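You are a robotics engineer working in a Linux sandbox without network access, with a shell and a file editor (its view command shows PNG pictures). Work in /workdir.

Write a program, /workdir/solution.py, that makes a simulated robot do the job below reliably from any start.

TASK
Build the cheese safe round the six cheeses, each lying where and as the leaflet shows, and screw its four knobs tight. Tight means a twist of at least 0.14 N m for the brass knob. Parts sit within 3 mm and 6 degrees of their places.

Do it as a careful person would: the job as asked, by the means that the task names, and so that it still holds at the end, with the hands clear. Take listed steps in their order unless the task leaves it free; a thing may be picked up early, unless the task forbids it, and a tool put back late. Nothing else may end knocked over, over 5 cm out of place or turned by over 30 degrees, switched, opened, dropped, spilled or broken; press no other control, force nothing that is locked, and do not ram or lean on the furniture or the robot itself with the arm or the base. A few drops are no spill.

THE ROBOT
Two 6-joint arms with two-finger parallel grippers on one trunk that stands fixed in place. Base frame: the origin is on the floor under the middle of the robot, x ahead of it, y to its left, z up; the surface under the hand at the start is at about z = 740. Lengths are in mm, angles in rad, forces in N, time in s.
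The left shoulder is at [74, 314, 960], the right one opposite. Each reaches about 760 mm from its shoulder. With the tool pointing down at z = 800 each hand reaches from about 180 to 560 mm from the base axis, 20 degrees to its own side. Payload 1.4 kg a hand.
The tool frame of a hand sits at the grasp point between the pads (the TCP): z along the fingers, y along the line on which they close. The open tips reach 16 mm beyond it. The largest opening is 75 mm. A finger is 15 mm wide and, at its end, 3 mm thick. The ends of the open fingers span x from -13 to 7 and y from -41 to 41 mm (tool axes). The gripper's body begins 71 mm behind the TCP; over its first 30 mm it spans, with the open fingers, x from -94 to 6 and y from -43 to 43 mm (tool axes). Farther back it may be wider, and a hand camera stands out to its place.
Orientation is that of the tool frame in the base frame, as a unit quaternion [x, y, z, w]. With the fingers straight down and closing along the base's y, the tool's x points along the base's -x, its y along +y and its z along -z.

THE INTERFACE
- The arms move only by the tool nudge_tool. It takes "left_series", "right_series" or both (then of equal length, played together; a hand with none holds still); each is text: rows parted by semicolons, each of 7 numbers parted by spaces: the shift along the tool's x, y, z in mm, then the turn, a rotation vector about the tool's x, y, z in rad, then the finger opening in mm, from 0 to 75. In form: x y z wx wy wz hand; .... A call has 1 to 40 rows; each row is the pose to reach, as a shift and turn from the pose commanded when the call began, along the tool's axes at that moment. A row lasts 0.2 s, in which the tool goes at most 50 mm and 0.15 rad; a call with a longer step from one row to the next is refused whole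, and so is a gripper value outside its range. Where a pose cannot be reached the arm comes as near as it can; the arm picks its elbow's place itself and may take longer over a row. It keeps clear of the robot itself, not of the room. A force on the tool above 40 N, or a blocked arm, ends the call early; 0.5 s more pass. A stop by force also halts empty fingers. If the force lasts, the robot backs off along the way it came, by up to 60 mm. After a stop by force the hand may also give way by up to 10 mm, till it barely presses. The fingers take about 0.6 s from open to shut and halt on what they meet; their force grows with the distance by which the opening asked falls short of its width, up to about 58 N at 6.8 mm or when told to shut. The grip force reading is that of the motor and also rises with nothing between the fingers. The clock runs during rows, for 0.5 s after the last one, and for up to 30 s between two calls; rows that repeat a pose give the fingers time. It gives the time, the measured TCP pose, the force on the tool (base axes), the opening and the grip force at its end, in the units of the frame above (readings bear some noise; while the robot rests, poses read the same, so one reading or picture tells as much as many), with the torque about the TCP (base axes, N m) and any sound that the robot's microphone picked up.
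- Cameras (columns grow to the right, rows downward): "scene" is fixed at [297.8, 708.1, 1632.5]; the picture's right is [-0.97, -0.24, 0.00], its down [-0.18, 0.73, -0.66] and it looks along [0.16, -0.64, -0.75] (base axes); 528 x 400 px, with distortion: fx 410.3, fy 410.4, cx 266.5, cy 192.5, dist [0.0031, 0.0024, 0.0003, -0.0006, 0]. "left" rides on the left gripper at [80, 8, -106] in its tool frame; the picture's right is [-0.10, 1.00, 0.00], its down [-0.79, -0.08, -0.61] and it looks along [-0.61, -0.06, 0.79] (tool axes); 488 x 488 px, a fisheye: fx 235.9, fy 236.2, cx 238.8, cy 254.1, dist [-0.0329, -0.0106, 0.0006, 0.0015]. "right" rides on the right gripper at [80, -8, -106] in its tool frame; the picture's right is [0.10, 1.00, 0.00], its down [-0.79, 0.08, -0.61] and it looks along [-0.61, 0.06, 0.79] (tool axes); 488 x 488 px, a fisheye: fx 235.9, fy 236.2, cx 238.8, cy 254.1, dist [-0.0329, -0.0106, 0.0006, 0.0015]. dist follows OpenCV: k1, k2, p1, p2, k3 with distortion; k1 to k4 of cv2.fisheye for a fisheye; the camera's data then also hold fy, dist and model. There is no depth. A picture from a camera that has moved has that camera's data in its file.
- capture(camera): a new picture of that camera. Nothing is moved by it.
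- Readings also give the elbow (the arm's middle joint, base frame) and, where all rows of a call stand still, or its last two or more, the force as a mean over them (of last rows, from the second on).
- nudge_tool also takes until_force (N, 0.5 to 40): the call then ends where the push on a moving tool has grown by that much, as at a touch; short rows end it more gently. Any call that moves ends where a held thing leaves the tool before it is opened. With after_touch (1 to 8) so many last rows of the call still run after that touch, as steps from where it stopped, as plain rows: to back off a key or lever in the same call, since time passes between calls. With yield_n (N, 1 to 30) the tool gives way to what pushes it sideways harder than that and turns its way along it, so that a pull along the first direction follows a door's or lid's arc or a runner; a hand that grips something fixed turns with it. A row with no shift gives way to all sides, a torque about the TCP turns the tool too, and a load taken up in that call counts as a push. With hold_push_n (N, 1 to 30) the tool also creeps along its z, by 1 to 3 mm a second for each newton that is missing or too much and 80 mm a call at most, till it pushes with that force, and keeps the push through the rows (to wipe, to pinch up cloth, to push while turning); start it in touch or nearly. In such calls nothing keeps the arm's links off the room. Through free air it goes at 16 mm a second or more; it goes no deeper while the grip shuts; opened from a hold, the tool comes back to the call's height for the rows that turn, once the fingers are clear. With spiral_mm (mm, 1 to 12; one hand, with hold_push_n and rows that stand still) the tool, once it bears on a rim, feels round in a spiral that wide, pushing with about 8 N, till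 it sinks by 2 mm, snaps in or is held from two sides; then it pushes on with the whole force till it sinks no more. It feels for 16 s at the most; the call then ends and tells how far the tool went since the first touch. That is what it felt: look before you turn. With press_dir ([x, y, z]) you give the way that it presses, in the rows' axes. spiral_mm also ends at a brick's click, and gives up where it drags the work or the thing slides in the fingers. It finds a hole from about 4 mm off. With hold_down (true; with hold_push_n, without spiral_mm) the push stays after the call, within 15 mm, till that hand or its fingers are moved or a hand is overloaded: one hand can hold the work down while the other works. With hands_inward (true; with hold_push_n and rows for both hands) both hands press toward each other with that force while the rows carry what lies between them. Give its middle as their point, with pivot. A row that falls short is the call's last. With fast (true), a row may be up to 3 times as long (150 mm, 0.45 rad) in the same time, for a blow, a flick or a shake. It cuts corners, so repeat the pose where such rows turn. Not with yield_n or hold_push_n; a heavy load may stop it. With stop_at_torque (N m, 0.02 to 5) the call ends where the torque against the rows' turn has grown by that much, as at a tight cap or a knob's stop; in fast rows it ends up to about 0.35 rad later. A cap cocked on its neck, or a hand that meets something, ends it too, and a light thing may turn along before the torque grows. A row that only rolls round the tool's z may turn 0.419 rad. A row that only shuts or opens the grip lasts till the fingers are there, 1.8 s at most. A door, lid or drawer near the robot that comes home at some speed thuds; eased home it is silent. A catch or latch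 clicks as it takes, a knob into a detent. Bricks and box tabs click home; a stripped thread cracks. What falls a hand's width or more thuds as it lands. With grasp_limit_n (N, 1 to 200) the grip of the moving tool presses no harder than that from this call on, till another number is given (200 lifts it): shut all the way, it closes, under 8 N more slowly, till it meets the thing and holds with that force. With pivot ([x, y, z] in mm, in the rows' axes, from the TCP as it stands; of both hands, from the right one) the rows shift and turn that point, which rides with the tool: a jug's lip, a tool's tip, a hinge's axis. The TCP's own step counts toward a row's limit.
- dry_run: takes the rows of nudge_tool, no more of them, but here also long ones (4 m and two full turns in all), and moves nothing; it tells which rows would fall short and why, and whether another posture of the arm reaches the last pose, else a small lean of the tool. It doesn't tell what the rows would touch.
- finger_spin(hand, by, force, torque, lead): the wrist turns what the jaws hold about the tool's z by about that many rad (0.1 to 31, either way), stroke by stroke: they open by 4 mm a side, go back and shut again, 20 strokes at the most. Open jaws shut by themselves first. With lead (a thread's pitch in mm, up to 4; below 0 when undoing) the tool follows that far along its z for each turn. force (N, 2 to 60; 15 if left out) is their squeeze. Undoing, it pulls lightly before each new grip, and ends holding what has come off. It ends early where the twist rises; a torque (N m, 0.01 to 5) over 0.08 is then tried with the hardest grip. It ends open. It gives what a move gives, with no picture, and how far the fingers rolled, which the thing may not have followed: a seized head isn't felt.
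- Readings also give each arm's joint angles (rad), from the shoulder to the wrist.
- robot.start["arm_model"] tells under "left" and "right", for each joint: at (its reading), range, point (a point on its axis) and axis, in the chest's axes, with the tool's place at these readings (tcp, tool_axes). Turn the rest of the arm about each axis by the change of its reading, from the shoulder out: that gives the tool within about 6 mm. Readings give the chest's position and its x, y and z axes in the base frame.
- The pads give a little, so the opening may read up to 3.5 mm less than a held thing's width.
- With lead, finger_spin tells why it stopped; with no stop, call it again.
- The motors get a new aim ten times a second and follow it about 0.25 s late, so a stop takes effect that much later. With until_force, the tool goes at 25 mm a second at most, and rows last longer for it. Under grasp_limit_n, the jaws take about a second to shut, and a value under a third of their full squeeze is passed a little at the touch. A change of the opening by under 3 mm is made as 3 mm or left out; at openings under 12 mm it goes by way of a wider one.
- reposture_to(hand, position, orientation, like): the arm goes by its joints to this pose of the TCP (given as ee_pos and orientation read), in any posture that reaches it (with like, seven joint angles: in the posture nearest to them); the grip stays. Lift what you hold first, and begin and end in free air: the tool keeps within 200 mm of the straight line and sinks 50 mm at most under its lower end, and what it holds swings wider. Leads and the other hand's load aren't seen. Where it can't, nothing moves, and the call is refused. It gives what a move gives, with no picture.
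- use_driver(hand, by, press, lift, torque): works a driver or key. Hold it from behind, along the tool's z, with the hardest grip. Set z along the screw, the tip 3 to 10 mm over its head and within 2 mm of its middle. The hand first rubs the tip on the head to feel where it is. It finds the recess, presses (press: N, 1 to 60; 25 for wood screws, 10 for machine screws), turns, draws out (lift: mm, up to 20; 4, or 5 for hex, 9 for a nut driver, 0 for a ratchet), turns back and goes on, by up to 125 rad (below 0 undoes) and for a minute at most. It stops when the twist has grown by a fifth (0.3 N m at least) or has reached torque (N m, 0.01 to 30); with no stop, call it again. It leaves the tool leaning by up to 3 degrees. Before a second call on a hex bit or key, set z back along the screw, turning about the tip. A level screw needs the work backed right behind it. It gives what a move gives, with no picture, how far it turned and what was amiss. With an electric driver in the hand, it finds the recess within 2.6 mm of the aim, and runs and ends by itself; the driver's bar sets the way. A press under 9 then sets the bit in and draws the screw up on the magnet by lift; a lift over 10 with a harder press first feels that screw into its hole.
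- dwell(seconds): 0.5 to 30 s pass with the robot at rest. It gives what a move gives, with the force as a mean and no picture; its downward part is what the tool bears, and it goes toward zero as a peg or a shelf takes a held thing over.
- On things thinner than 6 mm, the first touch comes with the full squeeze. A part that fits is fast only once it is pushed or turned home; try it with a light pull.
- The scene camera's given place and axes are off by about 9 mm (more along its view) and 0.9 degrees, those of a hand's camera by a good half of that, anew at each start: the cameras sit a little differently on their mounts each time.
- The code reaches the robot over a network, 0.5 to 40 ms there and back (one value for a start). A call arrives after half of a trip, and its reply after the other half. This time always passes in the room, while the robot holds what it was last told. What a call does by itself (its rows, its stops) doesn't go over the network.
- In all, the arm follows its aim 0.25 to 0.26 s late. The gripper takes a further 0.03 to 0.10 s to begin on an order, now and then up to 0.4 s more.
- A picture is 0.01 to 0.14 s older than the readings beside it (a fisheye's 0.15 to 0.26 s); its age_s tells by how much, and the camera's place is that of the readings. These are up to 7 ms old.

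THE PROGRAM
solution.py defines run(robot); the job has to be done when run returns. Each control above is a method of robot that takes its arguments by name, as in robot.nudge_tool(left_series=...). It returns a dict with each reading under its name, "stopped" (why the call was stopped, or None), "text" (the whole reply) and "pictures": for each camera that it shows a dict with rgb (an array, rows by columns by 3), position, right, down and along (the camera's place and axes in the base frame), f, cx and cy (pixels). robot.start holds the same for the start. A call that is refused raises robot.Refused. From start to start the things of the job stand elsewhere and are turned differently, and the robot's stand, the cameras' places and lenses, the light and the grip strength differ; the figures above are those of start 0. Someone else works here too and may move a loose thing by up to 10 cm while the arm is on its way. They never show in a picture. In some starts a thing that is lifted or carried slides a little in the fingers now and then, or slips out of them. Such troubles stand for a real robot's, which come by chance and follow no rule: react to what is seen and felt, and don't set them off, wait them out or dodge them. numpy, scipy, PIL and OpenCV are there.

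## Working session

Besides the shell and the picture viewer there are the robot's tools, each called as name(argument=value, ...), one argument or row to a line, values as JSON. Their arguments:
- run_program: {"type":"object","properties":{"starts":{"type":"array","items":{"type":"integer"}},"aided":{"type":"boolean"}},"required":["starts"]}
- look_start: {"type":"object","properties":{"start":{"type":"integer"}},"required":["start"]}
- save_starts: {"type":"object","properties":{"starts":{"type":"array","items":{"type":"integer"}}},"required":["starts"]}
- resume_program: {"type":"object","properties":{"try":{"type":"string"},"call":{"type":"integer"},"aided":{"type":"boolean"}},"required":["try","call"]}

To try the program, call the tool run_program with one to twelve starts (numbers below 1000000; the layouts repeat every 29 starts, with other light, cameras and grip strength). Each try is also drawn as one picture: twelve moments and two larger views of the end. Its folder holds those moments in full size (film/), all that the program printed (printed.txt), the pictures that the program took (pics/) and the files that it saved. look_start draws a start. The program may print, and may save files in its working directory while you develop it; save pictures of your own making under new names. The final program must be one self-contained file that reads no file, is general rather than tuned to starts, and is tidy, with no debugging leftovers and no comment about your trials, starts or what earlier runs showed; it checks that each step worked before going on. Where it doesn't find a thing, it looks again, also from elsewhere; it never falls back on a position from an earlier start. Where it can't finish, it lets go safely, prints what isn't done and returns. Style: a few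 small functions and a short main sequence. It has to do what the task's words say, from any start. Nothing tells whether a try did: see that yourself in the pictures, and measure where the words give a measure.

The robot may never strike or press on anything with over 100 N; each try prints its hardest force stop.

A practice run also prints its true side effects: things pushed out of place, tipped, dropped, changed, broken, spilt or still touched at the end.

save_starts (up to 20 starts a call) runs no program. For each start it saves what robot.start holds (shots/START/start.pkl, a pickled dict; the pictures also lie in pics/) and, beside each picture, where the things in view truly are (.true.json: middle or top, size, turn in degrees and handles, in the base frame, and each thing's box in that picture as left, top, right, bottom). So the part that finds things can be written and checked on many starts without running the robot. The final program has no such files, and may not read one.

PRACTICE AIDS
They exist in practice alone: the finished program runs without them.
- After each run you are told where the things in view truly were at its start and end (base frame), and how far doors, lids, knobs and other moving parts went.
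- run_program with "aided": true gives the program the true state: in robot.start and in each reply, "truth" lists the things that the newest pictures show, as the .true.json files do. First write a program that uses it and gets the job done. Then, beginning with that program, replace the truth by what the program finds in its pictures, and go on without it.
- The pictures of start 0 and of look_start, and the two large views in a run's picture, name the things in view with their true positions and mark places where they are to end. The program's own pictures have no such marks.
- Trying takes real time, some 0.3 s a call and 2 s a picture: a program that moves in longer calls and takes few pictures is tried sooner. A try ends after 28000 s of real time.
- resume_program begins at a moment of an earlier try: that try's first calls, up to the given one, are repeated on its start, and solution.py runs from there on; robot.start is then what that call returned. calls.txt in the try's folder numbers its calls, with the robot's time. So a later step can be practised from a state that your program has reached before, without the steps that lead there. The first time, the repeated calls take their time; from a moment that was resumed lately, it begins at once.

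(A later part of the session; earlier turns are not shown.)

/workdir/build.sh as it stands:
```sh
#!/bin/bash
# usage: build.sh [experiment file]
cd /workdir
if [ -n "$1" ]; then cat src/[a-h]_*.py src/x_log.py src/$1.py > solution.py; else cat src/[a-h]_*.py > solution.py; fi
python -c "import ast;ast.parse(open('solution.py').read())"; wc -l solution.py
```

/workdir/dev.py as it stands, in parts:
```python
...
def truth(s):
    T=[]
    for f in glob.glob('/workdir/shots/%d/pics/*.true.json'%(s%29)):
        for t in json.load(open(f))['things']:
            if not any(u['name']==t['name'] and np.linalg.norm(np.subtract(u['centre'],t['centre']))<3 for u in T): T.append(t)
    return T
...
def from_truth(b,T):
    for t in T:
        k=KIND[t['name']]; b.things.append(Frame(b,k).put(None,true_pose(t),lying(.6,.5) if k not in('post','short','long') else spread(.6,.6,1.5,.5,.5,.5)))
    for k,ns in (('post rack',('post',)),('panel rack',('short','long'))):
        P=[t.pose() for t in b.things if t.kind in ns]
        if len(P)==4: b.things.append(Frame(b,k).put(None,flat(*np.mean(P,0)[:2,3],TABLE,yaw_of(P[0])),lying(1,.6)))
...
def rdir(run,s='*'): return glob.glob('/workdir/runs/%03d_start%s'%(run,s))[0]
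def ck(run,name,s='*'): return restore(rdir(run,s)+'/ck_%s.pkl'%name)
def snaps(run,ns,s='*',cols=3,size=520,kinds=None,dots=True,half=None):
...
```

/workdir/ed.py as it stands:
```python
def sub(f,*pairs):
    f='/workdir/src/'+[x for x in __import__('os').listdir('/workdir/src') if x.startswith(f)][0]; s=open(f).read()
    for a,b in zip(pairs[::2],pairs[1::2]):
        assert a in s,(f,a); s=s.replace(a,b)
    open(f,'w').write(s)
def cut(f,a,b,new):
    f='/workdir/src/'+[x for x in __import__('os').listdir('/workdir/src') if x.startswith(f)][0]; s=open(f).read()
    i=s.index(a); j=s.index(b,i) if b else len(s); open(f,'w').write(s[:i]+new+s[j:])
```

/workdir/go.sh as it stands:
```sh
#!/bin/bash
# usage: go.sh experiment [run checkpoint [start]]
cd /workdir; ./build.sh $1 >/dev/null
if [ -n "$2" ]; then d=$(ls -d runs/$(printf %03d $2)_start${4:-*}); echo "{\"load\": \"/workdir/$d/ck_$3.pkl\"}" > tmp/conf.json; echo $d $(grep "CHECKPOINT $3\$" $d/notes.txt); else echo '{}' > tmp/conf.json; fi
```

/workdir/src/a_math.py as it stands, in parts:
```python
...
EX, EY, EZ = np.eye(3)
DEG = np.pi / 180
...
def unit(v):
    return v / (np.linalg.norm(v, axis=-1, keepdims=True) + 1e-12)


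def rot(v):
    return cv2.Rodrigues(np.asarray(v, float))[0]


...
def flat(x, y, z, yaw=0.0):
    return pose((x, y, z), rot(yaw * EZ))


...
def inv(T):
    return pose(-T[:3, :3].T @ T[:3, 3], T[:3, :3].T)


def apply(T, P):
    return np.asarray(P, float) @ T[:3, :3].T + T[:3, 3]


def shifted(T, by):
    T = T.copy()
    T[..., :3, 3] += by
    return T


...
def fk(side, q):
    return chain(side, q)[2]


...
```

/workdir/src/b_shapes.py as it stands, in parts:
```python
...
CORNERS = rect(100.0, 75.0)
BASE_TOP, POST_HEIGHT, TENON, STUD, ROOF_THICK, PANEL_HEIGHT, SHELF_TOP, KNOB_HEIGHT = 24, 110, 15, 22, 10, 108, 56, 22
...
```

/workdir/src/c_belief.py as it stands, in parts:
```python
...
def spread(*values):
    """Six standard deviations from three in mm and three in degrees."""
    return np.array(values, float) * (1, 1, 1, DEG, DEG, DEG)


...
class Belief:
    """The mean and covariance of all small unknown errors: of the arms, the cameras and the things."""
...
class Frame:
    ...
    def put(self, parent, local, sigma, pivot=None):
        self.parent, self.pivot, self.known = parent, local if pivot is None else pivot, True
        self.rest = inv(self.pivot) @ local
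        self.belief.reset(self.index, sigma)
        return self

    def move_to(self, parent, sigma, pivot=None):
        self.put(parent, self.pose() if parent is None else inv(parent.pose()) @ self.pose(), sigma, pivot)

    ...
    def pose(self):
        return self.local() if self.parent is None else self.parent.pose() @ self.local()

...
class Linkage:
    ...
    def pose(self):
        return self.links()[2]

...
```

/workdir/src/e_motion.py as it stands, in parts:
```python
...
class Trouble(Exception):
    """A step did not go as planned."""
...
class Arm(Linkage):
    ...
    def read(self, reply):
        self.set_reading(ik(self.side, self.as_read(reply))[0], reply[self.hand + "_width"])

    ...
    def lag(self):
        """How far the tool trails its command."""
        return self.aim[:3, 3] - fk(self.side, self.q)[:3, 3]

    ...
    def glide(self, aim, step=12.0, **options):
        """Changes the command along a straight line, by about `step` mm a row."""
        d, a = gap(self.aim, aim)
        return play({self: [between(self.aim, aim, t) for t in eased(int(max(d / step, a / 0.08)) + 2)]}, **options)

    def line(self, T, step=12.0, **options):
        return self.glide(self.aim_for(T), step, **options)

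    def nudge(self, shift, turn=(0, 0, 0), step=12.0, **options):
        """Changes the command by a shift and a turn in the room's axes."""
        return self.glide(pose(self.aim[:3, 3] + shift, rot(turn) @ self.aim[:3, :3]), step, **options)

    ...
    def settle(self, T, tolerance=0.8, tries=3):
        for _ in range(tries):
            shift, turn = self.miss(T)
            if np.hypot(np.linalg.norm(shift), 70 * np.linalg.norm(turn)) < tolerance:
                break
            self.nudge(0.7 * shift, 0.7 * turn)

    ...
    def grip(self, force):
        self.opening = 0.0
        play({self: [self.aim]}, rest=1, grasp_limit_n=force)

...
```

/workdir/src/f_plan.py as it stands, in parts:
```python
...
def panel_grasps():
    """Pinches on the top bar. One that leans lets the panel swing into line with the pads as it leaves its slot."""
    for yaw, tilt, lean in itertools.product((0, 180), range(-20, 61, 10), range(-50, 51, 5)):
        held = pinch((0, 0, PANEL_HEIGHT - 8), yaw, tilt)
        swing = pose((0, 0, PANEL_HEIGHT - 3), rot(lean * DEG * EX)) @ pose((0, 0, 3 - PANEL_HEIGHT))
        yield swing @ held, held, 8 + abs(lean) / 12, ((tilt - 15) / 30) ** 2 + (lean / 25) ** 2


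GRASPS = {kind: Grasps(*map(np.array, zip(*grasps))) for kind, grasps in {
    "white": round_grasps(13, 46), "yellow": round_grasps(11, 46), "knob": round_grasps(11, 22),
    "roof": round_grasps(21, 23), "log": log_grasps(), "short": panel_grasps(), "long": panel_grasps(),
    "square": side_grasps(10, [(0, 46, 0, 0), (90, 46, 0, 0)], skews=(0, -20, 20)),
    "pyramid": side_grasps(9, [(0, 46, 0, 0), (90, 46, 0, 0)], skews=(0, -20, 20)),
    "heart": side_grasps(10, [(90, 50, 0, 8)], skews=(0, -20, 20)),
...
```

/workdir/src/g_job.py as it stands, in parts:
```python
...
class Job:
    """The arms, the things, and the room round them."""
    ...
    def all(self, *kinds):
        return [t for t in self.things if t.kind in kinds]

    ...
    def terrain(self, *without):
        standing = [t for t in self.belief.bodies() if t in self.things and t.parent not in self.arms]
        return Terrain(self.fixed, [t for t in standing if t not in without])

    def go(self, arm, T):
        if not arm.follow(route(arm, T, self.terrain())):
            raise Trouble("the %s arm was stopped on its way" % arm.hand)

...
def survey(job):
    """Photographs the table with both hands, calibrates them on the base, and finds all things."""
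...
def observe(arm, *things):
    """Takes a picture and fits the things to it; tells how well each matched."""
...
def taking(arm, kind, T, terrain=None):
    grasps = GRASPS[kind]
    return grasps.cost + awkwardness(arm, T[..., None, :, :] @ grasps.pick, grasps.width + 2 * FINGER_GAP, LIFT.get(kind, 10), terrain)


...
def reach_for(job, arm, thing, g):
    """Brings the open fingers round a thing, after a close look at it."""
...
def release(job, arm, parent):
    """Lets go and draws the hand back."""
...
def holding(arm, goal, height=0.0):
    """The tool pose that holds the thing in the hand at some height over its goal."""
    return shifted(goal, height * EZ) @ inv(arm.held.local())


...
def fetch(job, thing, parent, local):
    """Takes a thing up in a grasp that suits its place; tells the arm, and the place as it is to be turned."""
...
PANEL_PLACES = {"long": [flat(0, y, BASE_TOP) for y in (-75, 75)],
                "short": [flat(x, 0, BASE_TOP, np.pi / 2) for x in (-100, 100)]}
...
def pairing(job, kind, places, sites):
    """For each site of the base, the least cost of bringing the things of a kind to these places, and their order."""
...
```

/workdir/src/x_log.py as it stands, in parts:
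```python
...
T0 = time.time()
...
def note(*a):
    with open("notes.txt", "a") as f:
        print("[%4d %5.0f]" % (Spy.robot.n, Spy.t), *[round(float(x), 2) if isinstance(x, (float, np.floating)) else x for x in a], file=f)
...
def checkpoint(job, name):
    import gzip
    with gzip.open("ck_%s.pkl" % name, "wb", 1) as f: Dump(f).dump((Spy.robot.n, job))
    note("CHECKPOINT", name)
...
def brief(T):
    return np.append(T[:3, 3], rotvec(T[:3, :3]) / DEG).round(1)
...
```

View /workdir/start0/pics/000_scene.png

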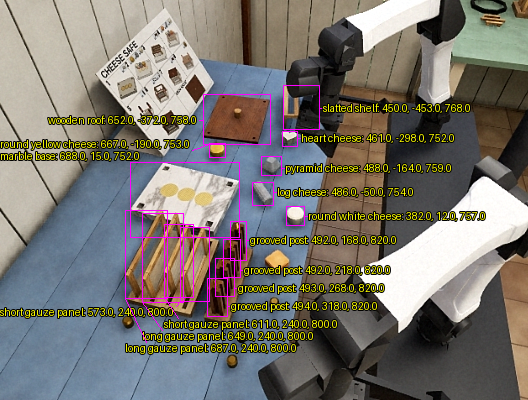

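```bash
cd /workdir && ls runs runs/022_start11 runs/022_start11/film; cat runs/022_start11/notes.txt | tail -75; cat study.py; cat tools.py
```

```text
runs:
002_start1
004_start2
005_start2
006_start4
007_start4
008_start4
009_start4
010_start5
011_start17
011_start19
011_start4
011_start8
012_start17
012_start19
012_start8
013_start8
014_start5
015_start0
015_start14
015_start17
015_start21
015_start3
015_start9
016_start14
017_start0
017_start14
017_start17
017_start21
017_start3
017_start9
018_start11
019_start11
020_start11
020_start17
020_start2
020_start4
021_start11
022_start11

runs/022_start11:
calls.txt
ck_posts.pkl
film
film.png
log.pkl
notes.txt
pics
printed.txt
snaps
solution.py

runs/022_start11/film:
00_46s.png
01_70s.png
02_93s.png
03_125s.png
04_152s.png
05_184s.png
06_223s.png
07_263s.png
08_310s.png
09_383s.png
10_450s.png
11_506s.png
[ 223   383]   in hand [-0.82 -0.11 -0.17  0.1   0.21  0.04] lag [0.76 0.39 0.82] 25.5
[ 225   390]   see left post 0.61/130 base 0.89/124 finger+ 0.86/44 finger- 0.67/42
[ 225   390]   over 33 [ 1.4  2.  33.7  0.2 -0.   0.8]
[ 228   392]   see left post 0.61/130 base 0.89/119 finger+ 0.84/44 finger- 0.66/42
[ 228   392]   over 19 [ 1.  -0.2 19.5  0.   0.   0.2]
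[ 231   396]   try 0 0 [ 0.6 -1.3 18.  -0.3 -0.3 -0.1]
[ 232   398]    -> [-0.6 -0.2 12.6 -0.  -0.1 -0.1] [ 0.69 -0.93 -0.91]
[ 233   398]   see left post 0.58/127 base 0.84/117 finger+ 0.84/44 finger- 0.66/42
[ 233   398]    -> [ 0.  -1.1 13.  -0.2 -0.2 -0. ]
[ 237   402]   try 1.3 0 [-0.2  1.9 17.8 -0.2  0.1  0.2]
[ 238   404]    -> [ 1.2  1.5 12.2 -0.4 -0.1  0.1] [-0.63 -0.97 -0.5 ]
[ 239   404]   see left post 0.59/129 base 0.84/117 finger+ 0.86/44 finger- 0.67/42
[ 239   404]    -> [ 0.3 -0.1 12.8 -0.7 -0.1  0.1]
[ 243   409]   try -1.3 0 [-0.5 -1.4 18.   0.2  0.1 -0.2]
[ 244   410]    -> [-0.6 -1.  10.8  0.2  0.1 -0.2] [ 0.72  0.04 -0.4 ]
[ 245   412]    .. [-0.4 -0.7  6.2  0.2  0.1 -0.2] [ 0.52 -0.16  0.2 ] [ 0.5 -0.6 -0.3] []
[ 246   413]    .. [-0.4 -0.5  3.1  0.3  0.1 -0.2] [ 0.52 -0.16 -0.7 ] [ 0.4 -0.9 -0.5] []
[ 247   415]    .. [-0.3 -0.4 -1.1  0.2  0.2 -0.1] [ 0.42 -0.46 -0.4 ] [ 0.2  0.1 -0.5] []
[ 248   416]    .. [-1.  -0.8 -2.2  0.2  0.1 -0.1] [ 1.22 -0.06 -3.4 ] [-0.2  0.7  7.6] []
[ 249   417]    .. [-0.4 -0.6 -3.2  0.2  0.1  0. ] [ 0.62 -0.26 -6.4 ] [-0.5  0.4 15.5] []
[ 250   419]    .. [-0.8 -1.  -3.8  0.   0.2 -0. ] [ 0.92 -0.06 -9.8 ] [-0.5  2.  18.9] []
[ 251   419]   see left post 0.58/124 base 0.85/110 finger+ 0.83/44 finger- 0.67/42
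[ 251   419]    home [ 0.3 -2.2 -1.6 -0.3 -0.2  0.2]
[ 255   423]   see left post 0.79/132 base 0.89/129 finger+ 0.82/64 finger- 0.70/64
[ 255   423]   left at [ 0.5 -1.3 -1.  -0.2 -0.2 -0.4]
[ 255   423] FETCH post 1.24 left 13 [ 436.   118.3  764.5   -0.1    0.3 -179.8]
[ 257   427]   see left post 0.76/131 finger+ 0.89/64 finger- 0.84/64
[ 257   427]   moved [-0.4  0.4  0.2 -0.1  0.1 -0. ]
[ 261   433]   at grasp [-0.5  0.4  0.1  0.1 -0.1 -0.2] lag [-0.29  0.98 -0.16]
[ 262   434]   grip 25.5 39.0
[ 263   436]   lifted [-0.  -0.7  0.7  0.1 -0.   0.1] lag [0.41 0.34 0.63] 25.5
[ 265   438]   see left post 0.59/130 finger+ 0.82/45 finger- 0.87/42
[ 265   438]   in hand [-1.95 -0.16  0.71  0.19  0.38  0.31] lag [-0.14  0.56  1.51] 25.5
[ 267   443]   see left post 0.61/130 base 0.90/162 finger+ 0.90/44 finger- 0.92/42
[ 267   443]   over 33 [ 1.1 -0.7 33.8 -0.  -0.4 -0.5]
[ 272   448]   see left post 0.62/130 base 0.90/157 finger+ 0.90/44 finger- 0.92/42
[ 272   448]   over 19 [ 0.  -0.6 18.7 -0.3  0.3 -0.2]
[ 274   450]   try 0 0 [ 0.2 -0.4 17.3 -0.2  0.   0.1]
[ 275   452]    -> [-0.7 -0.1 11.5 -0.2  0.1  0.1] [ 0.52 -0.04 -0.89]
[ 276   453]    .. [-0.3  0.4  7.3 -0.1  0.1  0. ] [ 1.02  0.36 -0.69] [-0.3  0.7  0.1] []
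[ 277   455]    .. [-1.  -0.   2.2 -0.   0.1 -0. ] [ 0.32 -0.24  0.41] [-0.7 -0.3 -0.2] []
[ 278   456]    .. [-0.9  0.1 -0.5 -0.1  0.   0.1] [ 0.32 -0.04 -0.89] [-0.5  0.  -0.3] []
[ 279   458]    .. [-0.5  0.2 -1.7 -0.1  0.  -0. ] [ 0.72  0.06 -3.69] [-0.6  0.3  8.9] []
[ 280   459]    .. [-1.3 -0.3 -3.3 -0.1  0.2 -0.1] [ 0.22 -0.54 -6.09] [-2.   0.3 16.6] []
[ 281   460]    .. [-1.3 -0.3 -3.8 -0.1  0.4 -0.2] [ 0.52 -0.44 -9.59] [-2.8  1.7 21.4] []
[ 282   460]   see left post 0.60/117 base 0.89/147 finger+ 0.91/44 finger- 0.92/42
[ 282   460]    home [-2.6  0.6 -1.7  0.1  0.7 -0.2]
[ 286   465]   see left post 0.81/127 base 0.90/171 finger+ 0.89/64 finger- 0.93/64
[ 286   465]   left at [-1.5  0.4 -0.7  0.1  0.5  0.2]
[ 286   465] FETCH post 1.31 left 3 [286.2 117.8 764.8   0.    0.3 -89.9]
[ 288   470]   see left post 0.80/129 finger+ 0.92/64 finger- 0.89/64
[ 288   470]   moved [ 0.2 -0.   0.1 -0.1  0.  -0.3]
[ 290   473]   at grasp [-0.1  0.2 -0.2  0.1 -0.2 -0. ] lag [ 0.07  0.81 -0.75]
[ 291   475]   grip 25.5 40.2
[ 292   477]   lifted [ 0.3  0.8  1.3 -0.1  0.   0. ] lag [0.56 0.18 1.34] 25.5
[ 294   478]   see left post 0.69/128 finger+ 0.90/44 finger- 0.81/43
[ 294   478]   in hand [-1.14 -0.06  1.24  0.6  -0.08 -0.03] lag [0.86 0.33 0.49] 25.5
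[ 296   487]   see left post 0.66/127 base 0.88/215 finger+ 0.88/44 finger- 0.73/43
[ 296   487]   over 33 [-0.8 -0.1 32.3 -0.   0.2  0.5]
[ 298   488]   see left post 0.63/127 base 0.86/216 finger+ 0.87/44 finger- 0.74/43
[ 298   488]   over 19 [-0.5  0.3 19.5  0.1  0.2  0.3]
[ 301   492]   try 0 0 [ 1.   0.4 17.8  0.2 -0.2 -0.2]
[ 302   493]    -> [ 0.5  1.  11.9  0.1 -0.1 -0.1] [-1.03 -0.04 -0.98]
[ 303   495]    .. [ 0.7 -0.   8.2  0.1 -0.3 -0.2] [ 0.07 -0.14 -1.18] [-0.3 -0.2  0.8] []
[ 304   496]    .. [ 0.8 -0.2  3.7 -0.1 -0.1 -0.2] [ 0.07  0.16 -0.68] [-0.6  0.4 -0.7] []
[ 305   498]    .. [ 1.5 -0.2 -0.7  0.  -0.1 -0.3] [ 0.27  0.96 -0.28] [ 0.  -0.4 -0.6] []
[ 306   499]    .. [ 0.5 -0.4 -2.4 -0.  -0.1 -0.2] [ 0.47 -0.04 -2.58] [ 1.1 -0.7 10.2] []
[ 307   500]    .. [ 0.3 -0.7 -3.  -0.1 -0.2 -0.1] [ 0.57 -0.44 -5.88] [-0.4 -1.  20.6] []
[ 308   502]    .. [-0.6 -1.2 -5.  -0.1 -0.2  0.1] [ 1.17 -1.34 -7.88] [-0.3  0.2 26.7] []
[ 309   502]   see left post 0.64/119 base 0.83/213 finger+ 0.85/44 finger- 0.76/43
[ 309   502]    home [ 2.6  0.6 -3.1  0.3 -0.7 -0. ]
[ 313   506]   see left post 0.80/129 base 0.88/243 finger+ 0.87/64 finger- 0.67/64
[ 313   506]   left at [ 1.1  0.1 -1.4  0.3 -0.2 -0.4]
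[ 313   506] CHECKPOINT posts
[ 313   506] real time 559.83 cpu 4.66
from dev import *
POSTS=[flat(*c,BASE_TOP,k*np.pi/2) for k,c in enumerate(CORNERS)]
PAN={'long':[flat(0,y,BASE_TOP) for y in(-75,75)],'short':[flat(x,0,BASE_TOP,np.pi/2) for x in(-100,100)]}
def cost(side,T,rise):
    m=np.minimum(ik(side,T)[1],ik(side,shifted(T,rise*EZ))[1]); return np.where(m>.05,.15/np.maximum(m,.01),np.inf)
H=flat(0,0,0,np.pi)
for s in range(29):
    b=Belief(); TT=truth(s); from_truth(b,TT); g=lambda k:[t for t in b.things if t.kind==k]
    if not g('post rack') or not g('panel rack'): print(s,'-'); continue
    front=min(t['centre'][0] for t in TT)-45; y0=yaw_of(g('base')[0].pose())
    S=np.array([flat(x,y,TABLE,y0+a*DEG) for x in range(260,560,15) for y in range(-220,120,15) for a in range(-45,46,15)])
    ring=np.vstack([np.linspace(p,q,12) for p,q in zip(rect(120,95),np.roll(rect(120,95),1,0))]); ring=np.column_stack([ring,np.full(len(ring),10)])
    P=np.einsum('sij,nj->sni',S[:,:3,:3],ring)+S[:,None,:3,3]
    ok=P[...,0].min(1)>front
    for t in b.things:
        if t.kind in('post rack','panel rack','shelf','roof'):
            L=apply(inv(t.pose()),P); ok&=(np.maximum(np.abs(L[...,0])-t.shape.high[0],np.abs(L[...,1])-t.shape.high[1]).min(1)>20)
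    S=S[ok]; C=[]
    G=GRASPS['post']; pk=np.array([cost(1,t.pose()@G.pick,25)+G.cost for t in g('post')])
    pl=np.array([cost(1,(S@p)[:,None]@G.held,25) for p in POSTS])
    M=(pk[:,None,None]+pl[None]).min(-1)
    perms=list(itertools.permutations(range(4))); A=np.array([[M[i,j] for j,i in enumerate(p)] for p in perms]); C+=list(A[A.sum(1).argmin(0),:,np.arange(len(S))].T)
    for k in PAN:
        G=GRASPS[k]; pk=np.array([cost(1,t.pose()@G.pick,20)+G.cost for t in g(k)])
        pl=np.array([np.minimum(cost(1,(S@p)[:,None]@G.held,118),cost(1,(S@p@H)[:,None]@G.held,118)) for p in PAN[k]])
        M=(pk[:,None,None]+pl[None]).min(-1); C+=list(np.where(M[0,0]+M[1,1]<M[1,0]+M[0,1],[M[0,0],M[1,1]],[M[1,0],M[0,1]]))
    C=np.array(C); i=np.minimum(C,30).sum(0).argmin()
    print(s,'front',front,'n',np.isfinite(C.sum(0)).sum(),S[i][:2,3],round((yaw_of(S[i])-y0+np.pi)%(2*np.pi)/DEG-180),'R%d'%np.hypot(*(S[i][:2,3]-(60,300))),C[:,i].round(1))
import cv2, numpy as np, json, pickle, glob, os
def montage(files, cols, scale=1.0, out='tmp/m.png', labels=None):
    ims=[cv2.imread(f) if isinstance(f,str) else f for f in files]
    ims=[cv2.resize(i,None,fx=scale,fy=scale,interpolation=cv2.INTER_CUBIC if scale>1 else cv2.INTER_AREA) for i in ims]
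    h=max(i.shape[0] for i in ims); w=max(i.shape[1] for i in ims)
    rows=(len(ims)+cols-1)//cols
    M=np.zeros((rows*h,cols*w,3),np.uint8)
    for k,i in enumerate(ims):
        r,c=divmod(k,cols); M[r*h:r*h+i.shape[0],c*w:c*w+i.shape[1]]=i
        if labels: cv2.putText(M,str(labels[k]),(c*w+4,r*h+16),0,0.55,(0,255,0),2)
    cv2.imwrite(out,M)
```

```bash
cd /workdir && cat > src/x2.py <<'EOF'
def seat(job, local, guides=()):
    """A place on the base, shifted and turned as the tops of these posts lean."""
    if not guides:
        return job.base.pose() @ local
    tops = np.array([apply(post.local(), POST_HEIGHT * EZ)[:2] for post in guides])
    there, here = tops @ (1, 1j), (np.sign(tops) * CORNERS[2]) @ (1, 1j)
    turn = np.angle(np.sum((there - there.mean()) * np.conj(here - here.mean())))
    shift = there.mean() - here.mean() * np.exp(1j * turn)
    return job.base.pose() @ flat(shift.real, shift.imag, 0, turn) @ local


def plug(job, arm, local, depth, guides=()):
    thing = arm.held
    goal = lambda: seat(job, local, guides)
    seen = [thing, job.base, *guides]
    job.go(arm, holding(arm, goal(), depth + 18))
    observe(arm, *seen); note("  over", brief(inv(goal()) @ thing.pose()))
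    arm.line(holding(arm, goal(), depth + 4), 8); arm.settle(holding(arm, goal(), depth + 4))
    observe(arm, *seen); note("  over", brief(inv(goal()) @ thing.pose()), *[brief(p.local()) for p in guides])
    for dx, dy in [(0, 0), (0, 0), (1.3, 0), (-1.3, 0), (0, 1.3), (0, -1.3), (2.6, 0), (-2.6, 0)]:
        ahead = unit(arm.pose()[:3, 0] * (1, 1, 0)); at = shifted(goal(), dx * ahead + dy * np.cross(EZ, ahead))
        arm.settle(holding(arm, at, depth + 2.5), 0.5)
        note("  try", dx, dy, brief(inv(goal()) @ thing.pose()))
        arm.nudge(-9 * EZ, step=2)
        note("   ->", brief(inv(goal()) @ thing.pose()), arm.lag())
        thing.move_to(arm, spread(0.5, 0.2, 0.7, 0.3, 1, 0.3), pose(10 * EZ))
        observe(arm, *seen); note("   ->", brief(inv(goal()) @ thing.pose()))
        if (thing.pose() - goal())[2, 3] < depth - 3.5: break
        arm.nudge(9 * EZ)
    else: raise Trouble("no")
    while arm.lag()[2] > -3:
        left = (thing.pose() - goal())[2, 3]
        if left > 10: arm.line(holding(arm, job.base.pose() @ local, max(left - 30, 5)), 6)
        else: arm.nudge(-4 * EZ, step=4)
        note("   ..", brief(inv(goal()) @ thing.pose()), arm.lag(), np.array(arm.robot.last[arm.hand + "_wrist_force"]), [l for l in arm.robot.last["text"].split("\n") if "sound" in l or "click" in l])
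    observe(arm, *seen); note("   home", brief(inv(job.base.pose() @ local) @ thing.pose()))
    arm.glide(fk(arm.side, arm.q))
    release(job, arm, job.base)
    observe(arm, *seen); note("  left at", brief(inv(local) @ thing.local()))


def beside(job, local, within):
    return [p for p in job.all("post") if np.linalg.norm((p.local() - local)[:2, 3]) < within]


def experiment(robot, job):
    for kind in ("long", "short"):
        order = pairing(job, kind, PANEL_PLACES[kind], job.base.pose()[None])[1][0]
        todo = sorted(zip([job.all(kind)[i] for i in order], PANEL_PLACES[kind]), key=lambda p: -p[0].pose()[0, 3])
        for panel, place in todo:
            arm, local = fetch(job, panel, job.base, place)
            plug(job, arm, local, POST_HEIGHT, beside(job, local, 110))
    checkpoint(job, "panels")
EOF
export OMP_NUM_THREADS=1; ./go.sh x2 22 posts
```

```text
runs/022_start11 [ 313 506] CHECKPOINT posts
```

resume_program(
  try="022_start11",
  call=313,
  aided=true,
)

```text
start 11: the program ran to its end; ended at 556 s after 33 calls; force stops 0; side effects: none; picture: runs/023_start11/film.png
truly, at the start (base frame, mm): marble base middle [551.0, -46.0, 752.0], turned -90.0 degrees; grooved post middle [347.0, 387.0, 820.0], turned 102.0 degrees; grooved post middle [357.0, 338.0, 820.0], turned 102.0 degrees; grooved post middle [367.0, 289.0, 820.0], turned 102.0 degrees; grooved post middle [377.0, 240.0, 820.0], turned 102.0 degrees; short gauze panel middle [460.0, 313.0, 800.0], turned -88.0 degrees; short gauze panel middle [498.0, 314.0, 800.0], turned -88.0 degrees; long gauze panel middle [536.0, 315.0, 800.0], turned -88.0 degrees; long gauze panel middle [574.0, 316.0, 800.0], turned -88.0 degrees; slatted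 shelf middle [322.0, -365.0, 768.0], turned -85.0 degrees; wooden roof middle [540.0, -310.0, 758.0], turned 1.0 degrees; round white cheese middle [688.0, 140.0, 757.0], turned 98.0 degrees; pyramid cheese middle [388.0, 168.0, 759.0], turned -173.0 degrees; round yellow cheese middle [379.0, 52.0, 753.0], turned 154.0 degrees; heart cheese middle [389.0, -173.0, 752.0], turned 18.0 degrees; log cheese middle [261.0, 405.0, 754.0], turned -153.0 degrees
truly, at the end (base frame, mm): marble base middle [364.0, 18.0, 752.0], turned -90.0 degrees; grooved post middle [288.0, 118.0, 822.0], turned -90.0 degrees; grooved post middle [290.0, -82.0, 822.0], turned 0.0 degrees; grooved post middle [438.0, 119.0, 822.0], turned -180.0 degrees; grooved post middle [440.0, -81.0, 822.0], turned 91.0 degrees; short gauze panel middle [467.0, 314.0, 800.0], turned -87.0 degrees; short gauze panel middle [505.0, 315.0, 800.0], turned -87.0 degrees; long gauze panel middle [543.0, 317.0, 800.0], turned -87.0 degrees; long gauze panel middle [439.0, 19.0, 818.0], turned -90.0 degrees; slatted shelf middle [322.0, -365.0, 768.0], turned -85.0 degrees; wooden roof middle [540.0, -310.0, 758.0], turned 1.0 degrees; round white cheese middle [688.0, 140.0, 757.0], turned 98.0 degrees; pyramid cheese middle [406.0, 541.0, 759.0], turned 30.0 degrees; round yellow cheese middle [508.0, 500.0, 753.0], turned -117.0 degrees; heart cheese middle [408.0, -527.0, 752.0], turned 60.0 degrees; log cheese middle [261.0, 405.0, 754.0], turned -153.0 degrees
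n
    experiment(robot, job)
    ~~~~~~~~~~^^^^^^^^^^^^
  File "solution.py", line 1543, in experiment
    arm, local = fetch(job, panel, job.base, place)
                 ~~~~~^^^^^^^^^^^^^^^^^^^^^^^^^^^^^
  File "solution.py", line 1323, in fetch
    pick(job, move.arm, thing, move.grasp)
    ~~~~^^^^^^^^^^^^^^^^^^^^^^^^^^^^^^^^^^
  File "solution.py", line 1243, in pick
    reach_for(job, arm, thing, g)
    ~~~~~~~~~^^^^^^^^^^^^^^^^^^^^
  File "solution.py", line 1234, in reach_for
    raise Trouble("the %s is not where it was" % thing.kind)
<run_path>.Trouble: the long is not where it was
```

```bash
cd /workdir && export OMP_NUM_THREADS=1; head -40 runs/023_start11/notes.txt; ls runs/023_start11/snaps; python -c "
from dev import *
import glob
ns=[int(f[-8:-4]) for f in sorted(glob.glob(rdir(23)+'/snaps/*'))]
snaps(23,ns[:4]+ns[-2:],cols=3,size=560,half=243)"
```

```text
[ 313     0] FETCH long 2.34 left 117 [436.5  18.  764.1   0.    0.2 -89.9]
[ 315   510]   see left long 0.75/88 finger+ 0.84/64 finger- 0.87/64
[ 315   510]   moved [ 0.1 -0.4  0.2 -0.1  0.1 -0.1]
[ 317   513]   at grasp [-0.1 -0.  -0.4 -0.1  0.   0.2] lag [-0.2  -0.51 -1.45]
[ 318   514]   grip 8.1 13.3
[ 319   516]   lifted [-0.5 -0.4 -1.3  0.1  0.1 -0.1] lag [ 0.44 -0.22 -1.34] 7.8
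[ 321   518]   see left long 0.59/132 finger+ 0.66/64 finger- 0.77/51
[ 321   518]   in hand [-2.87 -0.02 -0.67  0.28  1.1  -0.07] lag [1.14 0.51 0.84] 7.8
[ 323   523]   see left long 0.67/138 base 0.82/182 post 0.85/34 post 0.65/69 finger+ 0.69/64 finger- 0.85/51
[ 323   523]   over [ -2.9   0.6 126.6  -0.1   0.5   0.1]
[ 327   526]   see left long 0.70/115 base 0.82/182 post 0.85/34 post 0.67/69 finger+ 0.69/64 finger- 0.85/51
[ 327   526]   over [ -0.6   0.8 114.2   0.3  -0.2   0. ] [-100.8  -75.3   24.4   -0.4    0.1   -1.6] [ 99.7 -75.7  24.   -0.4   0.6  90.5]
[ 330   530]   try 0 0 [  0.   -0.8 112.7   0.    0.   -0.1]
[ 331   532]    -> [ -0.2  -0.8 103.   -0.    0.   -0.1] [ 0.52 -0.32  0.36]
[ 332   532]   see left long 0.77/115 base 0.81/182 post 0.85/35 post 0.69/64 finger+ 0.68/64 finger- 0.87/51
[ 332   532]    -> [  0.7  -0.6 103.5   0.   -0.   -0.1]
[ 333   534]    .. [-1.  -0.6 72.7 -0.   0.1  0. ] [ 0.71 -0.33  0.81] [ 0.9 -0.5  0. ] []
[ 334   536]    .. [-0.9  0.6 43.1 -0.   0.1  0. ] [-0.4  -0.25 -0.49] [-0.5 -0.1  0. ] []
[ 335   538]    .. [-0.3  0.2 14.  -0.1  0.2 -0.1] [-0.13  0.36 -0.92] [-0.6 -0.4 -1. ] []
[ 336   540]    .. [-0.8 -0.1  5.1 -0.1  0.2  0. ] [ 0.23 -0.12 -0.15] [1.3 0.  0.3] []
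[ 337   541]    .. [-0.8  0.   1.4 -0.   0.1  0. ] [ 0.33 -0.22 -0.45] [ 0.9 -0.4 -0.2] []
[ 338   542]    .. [ 0.1  0.8 -1.2  0.1  0.  -0.1] [-0.27  0.58 -1.85] [ 0.5 -0.5  4.1] []
[ 339   544]    .. [ 2.3 -0.1 -2.1 -0.1 -0.6 -0.1] [ 0.23  1.68 -4.85] [0.  2.5 8.6] []
[ 340   544]   see left long 0.57/84 base 0.82/159 post 0.55/50 post 0.69/71 finger+ 0.63/64 finger- 0.79/51
[ 340   544]    home [ 2.4  0.6 -1.1  0.  -0.7  0.1]
[ 344   548]   see left long 0.82/69 base 0.84/176 post 0.65/97 post 0.66/93 finger+ 0.78/64 finger- 0.84/64
[ 344   548]   left at [ 1.6  0.4 -1.5  0.1 -1.7  0.1]
[ 344   548] FETCH long 1.85 left 284 [286.5  17.7 764.4   0.2  -0.1  90.1]
[ 346   556]   see left long 0.37/92 finger+ 0.81/64 finger- 0.88/64
[ 346   556]   moved [-0.4 -0.  -0.  -0.1  0.1  0.1]
[ 346   556] Traceback (most recent call last):
  File "solution.py", line 1488, in run
    experiment(robot, job)
    ~~~~~~~~~~^^^^^^^^^^^^
  File "solution.py", line 1543, in experiment
    arm, local = fetch(job, panel, job.base, place)
                 ~~~~~^^^^^^^^^^^^^^^^^^^^^^^^^^^^^
  File "solution.py", line 1323, in fetch
    pick(job, move.arm, thing, move.grasp)
    ~~~~^^^^^^^^^^^^^^^^^^^^^^^^^^^^^^^^^^
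0315.pkl
0321.pkl
0323.pkl
0327.pkl
0332.pkl
0340.pkl
0344.pkl
0346.pkl
```

View /workdir/tmp/m.png

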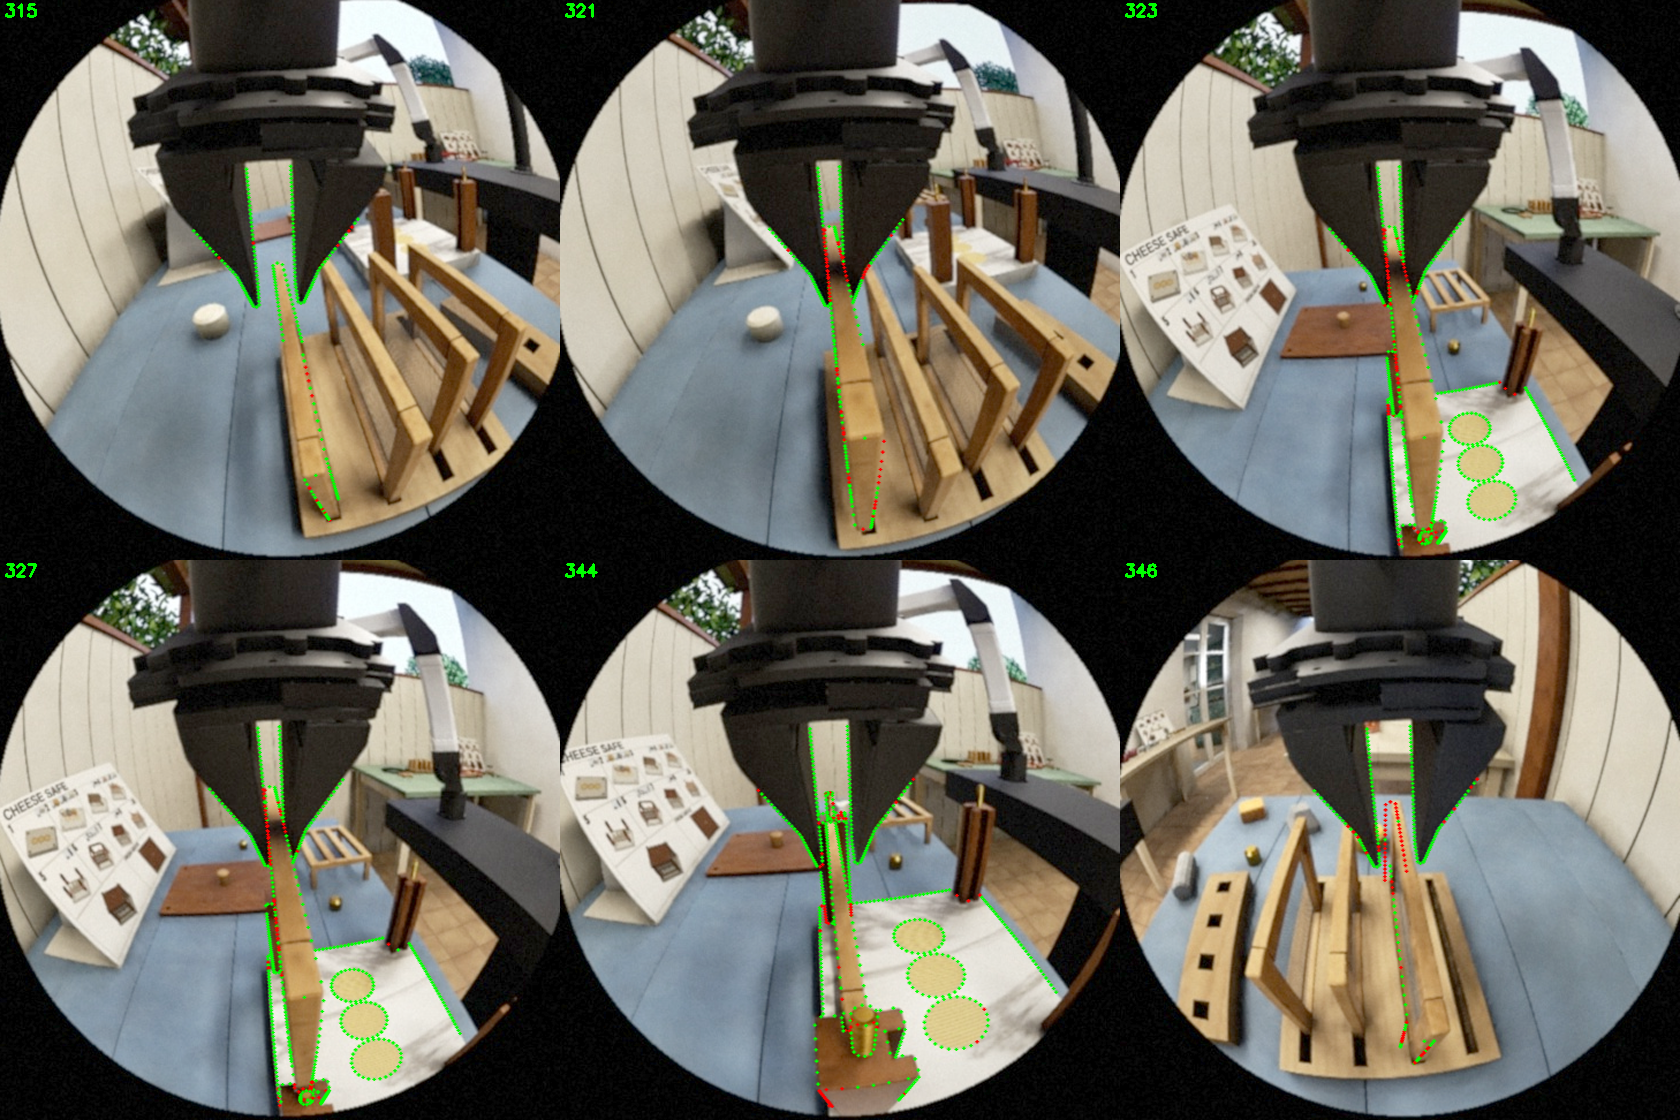

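```bash
cd /workdir && export OMP_NUM_THREADS=1; cat > z.py <<'EOF'
from dev import *
job=ck(22,'posts'); arm=job.left
for s in range(29):
    b=Belief(); TT=truth(s); from_truth(b,TT)
    out=[]
    for t in sorted([t for t in b.things if t.kind in('short','long')],key=lambda t:t.pose()[0,3]):
        G=GRASPS[t.kind]; c=taking(arm,t.kind,t.pose()); g=c.argmin(); lean=np.tile(np.arange(-50,51,5),18); 
        ok=np.isfinite(c)
        out.append('%4d,%4d min%3s best%3d t%3d'%(*t.pose()[:2,3],np.abs(lean[ok]).min() if ok.any() else '-',lean[g],(g//21%9)*10-20))
    print('%2d'%s,' | '.join(out))
EOF
python z.py
```

```text
 0  573, 240 min  5 best 10 t 20 |  611, 240 min 10 best 15 t 20 |  649, 240 min 20 best 25 t 20 |  687, 240 min 30 best 30 t 20
 1  591, 199 min 10 best 15 t 20 |  629, 197 min 15 best 20 t 20 |  667, 195 min 25 best 30 t 20 |  705, 193 min 35 best 35 t 20
 2  456, 126 min  0 best  0 t 20 |  492, 137 min  0 best  5 t 20 |  529, 148 min  0 best  5 t 20 |  565, 159 min  0 best 10 t 20
 3  604, 169 min 15 best 20 t 10 |  641, 158 min 20 best 25 t 20 |  677, 148 min 30 best 30 t 20 |  714, 138 min 40 best 40 t 20
 4  427, 208 min  0 best  5 t 20 |  465, 209 min  0 best  5 t 20 |  503, 211 min  0 best  5 t 20 |  541, 212 min  0 best  5 t 20
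 5  550, 313 min  0 best  5 t 20 |  588, 311 min  5 best 10 t 20 |  626, 309 min 15 best 20 t 20 |  664, 306 min 20 best 25 t 20
 6  587, 205 min 10 best 15 t 10 |  624, 197 min 15 best 20 t 10 |  661, 189 min 25 best 25 t 10 |  699, 181 min 35 best 35 t 10
 7  647, 159 min  0 best 20 t 30 |  683, 170 min 10 best 25 t 30 |  720, 182 min 25 best 35 t 30 |  756, 193 min 35 best 45 t 30
 8  448, 201 min  0 best  5 t 10 |  485, 192 min  0 best  5 t 10 |  522, 184 min  0 best  5 t 10 |  559, 175 min  5 best 10 t 10
 9  598, 104 min 10 best 20 t 20 |  636, 103 min 20 best 25 t 20 |  674, 101 min 30 best 30 t 30 |  712,  99 min 40 best 40 t 30
10  516, 241 min  0 best  5 t 20 |  554, 241 min  0 best 10 t 20 |  592, 240 min  5 best 15 t 20 |  630, 240 min 15 best 20 t 20
11  460, 313 min  0 best  5 t 10 |  498, 314 min  0 best  5 t 10 |  536, 315 min  0 best  5 t 10 |  574, 316 min  5 best 10 t 10
12  535, 201 min  0 best  5 t 20 |  573, 202 min  0 best 10 t 20 |  611, 204 min 10 best 15 t 20 |  649, 205 min 20 best 25 t 20
13  565, 160 min  0 best 10 t 20 |  600, 175 min  0 best 10 t 30 |  635, 190 min  0 best 15 t 30 |  670, 204 min  0 best 20 t 30
14  409, 248 min  0 best  0 t 10 |  447, 244 min  0 best  5 t 10 |  485, 239 min  0 best  5 t 10 |  523, 235 min  0 best  5 t 10
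15  544, 116 min  0 best  5 t 20 |  579, 129 min  0 best  5 t 30 |  615, 143 min  0 best 10 t 30 |  650, 156 min  0 best 20 t 30
16  512, 254 min  0 best  5 t 20 |  545, 273 min  0 best  5 t 20 |  578, 292 min  0 best 10 t 20 |  611, 311 min  0 best 15 t 20
17  483, 263 min  0 best  5 t 10 |  521, 261 min  0 best  5 t 10 |  559, 260 min  0 best 10 t 10 |  597, 258 min 10 best 15 t 20
18  621, 233 min 15 best 20 t 20 |  659, 232 min 20 best 25 t 20 |  697, 230 min 30 best 35 t 20 |  735, 229 min 40 best 40 t 20
19  462, 173 min  0 best  5 t 20 |  500, 170 min  0 best  5 t 20 |  537, 166 min  0 best  5 t 20 |  575, 162 min  5 best 15 t 20
20  627, 139 min  0 best 15 t 30 |  662, 155 min  0 best 20 t 30 |  696, 171 min  5 best 25 t 40 |  730, 187 min 20 best 30 t 40
21  616, 138 min 10 best 20 t 20 |  648, 118 min 20 best 25 t 20 |  681,  99 min 30 best 35 t 20 |  714,  79 min 40 best 45 t 20
22  522, 220 min  0 best  5 t 20 |  560, 225 min  0 best 10 t 20 |  598, 230 min  0 best 15 t 20 |  635, 236 min 10 best 20 t 20
23  598, 170 min  0 best 15 t 20 |  636, 173 min 15 best 20 t 20 |  674, 175 min 20 best 30 t 20 |  712, 178 min 30 best 35 t 30
24  567, 287 min  0 best 10 t 20 |  604, 297 min  5 best 15 t 20 |  641, 306 min 15 best 20 t 20 |  678, 315 min 20 best 25 t 20
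25  516, 263 min  0 best  5 t 10 |  553, 260 min  0 best 10 t 10 |  591, 257 min 10 best 15 t 10 |  629, 254 min 15 best 20 t 10
26  496, 271 min  0 best  5 t 20 |  532, 261 min  0 best  5 t 20 |  568, 250 min  0 best 10 t 20 |  605, 239 min 10 best 15 t 20
27  521,  69 min  0 best 10 t 20 |  559,  71 min  0 best 15 t 20 |  596,  73 min  0 best 15 t 30 |  634,  75 min 10 best 25 t 30
28  626, 283 min  0 best 15 t 20 |  660, 266 min  5 best 20 t 30 |  695, 249 min 20 best 30 t 30 |  729, 233 min 30 best 35 t 30
```

```bash
cd /workdir && export OMP_NUM_THREADS=1; cp src/x2.py src/x2_panels.py; python - <<'EOF'
from ed import *
sub('f_','''        swing = pose((0, 0, PANEL_HEIGHT - 3), rot(lean * DEG * EX)) @ pose((0, 0, 3 - PANEL_HEIGHT))
        yield swing @ held, held, 8 + abs(lean) / 12,''','''        swing = pose((0, 0, PANEL_HEIGHT - 6.5), rot(lean * DEG * EX)) @ pose((0, 0, 6.5 - PANEL_HEIGHT))
        yield swing @ held, held, 8 * np.cos(lean * DEG) + 13 * abs(np.sin(lean * DEG)),''')
EOF
cat > src/x3.py <<'EOF'
def experiment(robot, job):
    if job is None:
        job = Job(robot); survey(job); checkpoint(job, "survey")
    arm = job.left
    for thing in sorted(job.all("short", "long"), key=lambda t: -t.pose()[0, 3])[:3]:
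        G = GRASPS[thing.kind]; g = taking(arm, thing.kind, thing.pose(), job.terrain(thing)).argmin()
        note("PANEL", brief(thing.pose()), "lean", g % 21 * 5 - 50, "width", G.width[g])
        reach_for(job, arm, thing, g)
        rack, home = thing.parent, thing.local()
        arm.grip(3.5); note(" grip", arm.width, robot.last["left_grip_force"], arm.lag())
        observe(arm, thing, rack); T0 = arm.pose()
        arm.held = thing.put(arm, inv(arm.pose()) @ thing.pose(), spread(1.5, 0.5, 1, 5, 2, 1), pose(8.5 * EZ))
        arm.line(shifted(T0, 22 * EZ), 6); note(" lifted", arm.width, arm.lag())
        for force in (3.5, 12, 25):
            arm.grip(force); arm.read(robot.dwell(seconds=3)); note(" force", force, arm.width, robot.last["left_grip_force"])
            thing.move_to(arm, spread(1, 0.5, 1, 6, 1, 1), pose(8.5 * EZ)); observe(arm, thing)
            note("   in hand", brief(inv(G.held[g]) @ inv(thing.local()) ), "world", brief(thing.pose()))
        if abs(thing.pose()[2, 2]) < 0.99: break
        arm.line(holding(arm, rack.pose() @ home, 17)); arm.settle(holding(arm, rack.pose() @ home, 17), 0.5); arm.line(holding(arm, rack.pose() @ home, 0), 4)
        note(" back", arm.lag(), arm.width); release(job, arm, rack)
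EOF
./go.sh x3
```

```text
(no output)
```

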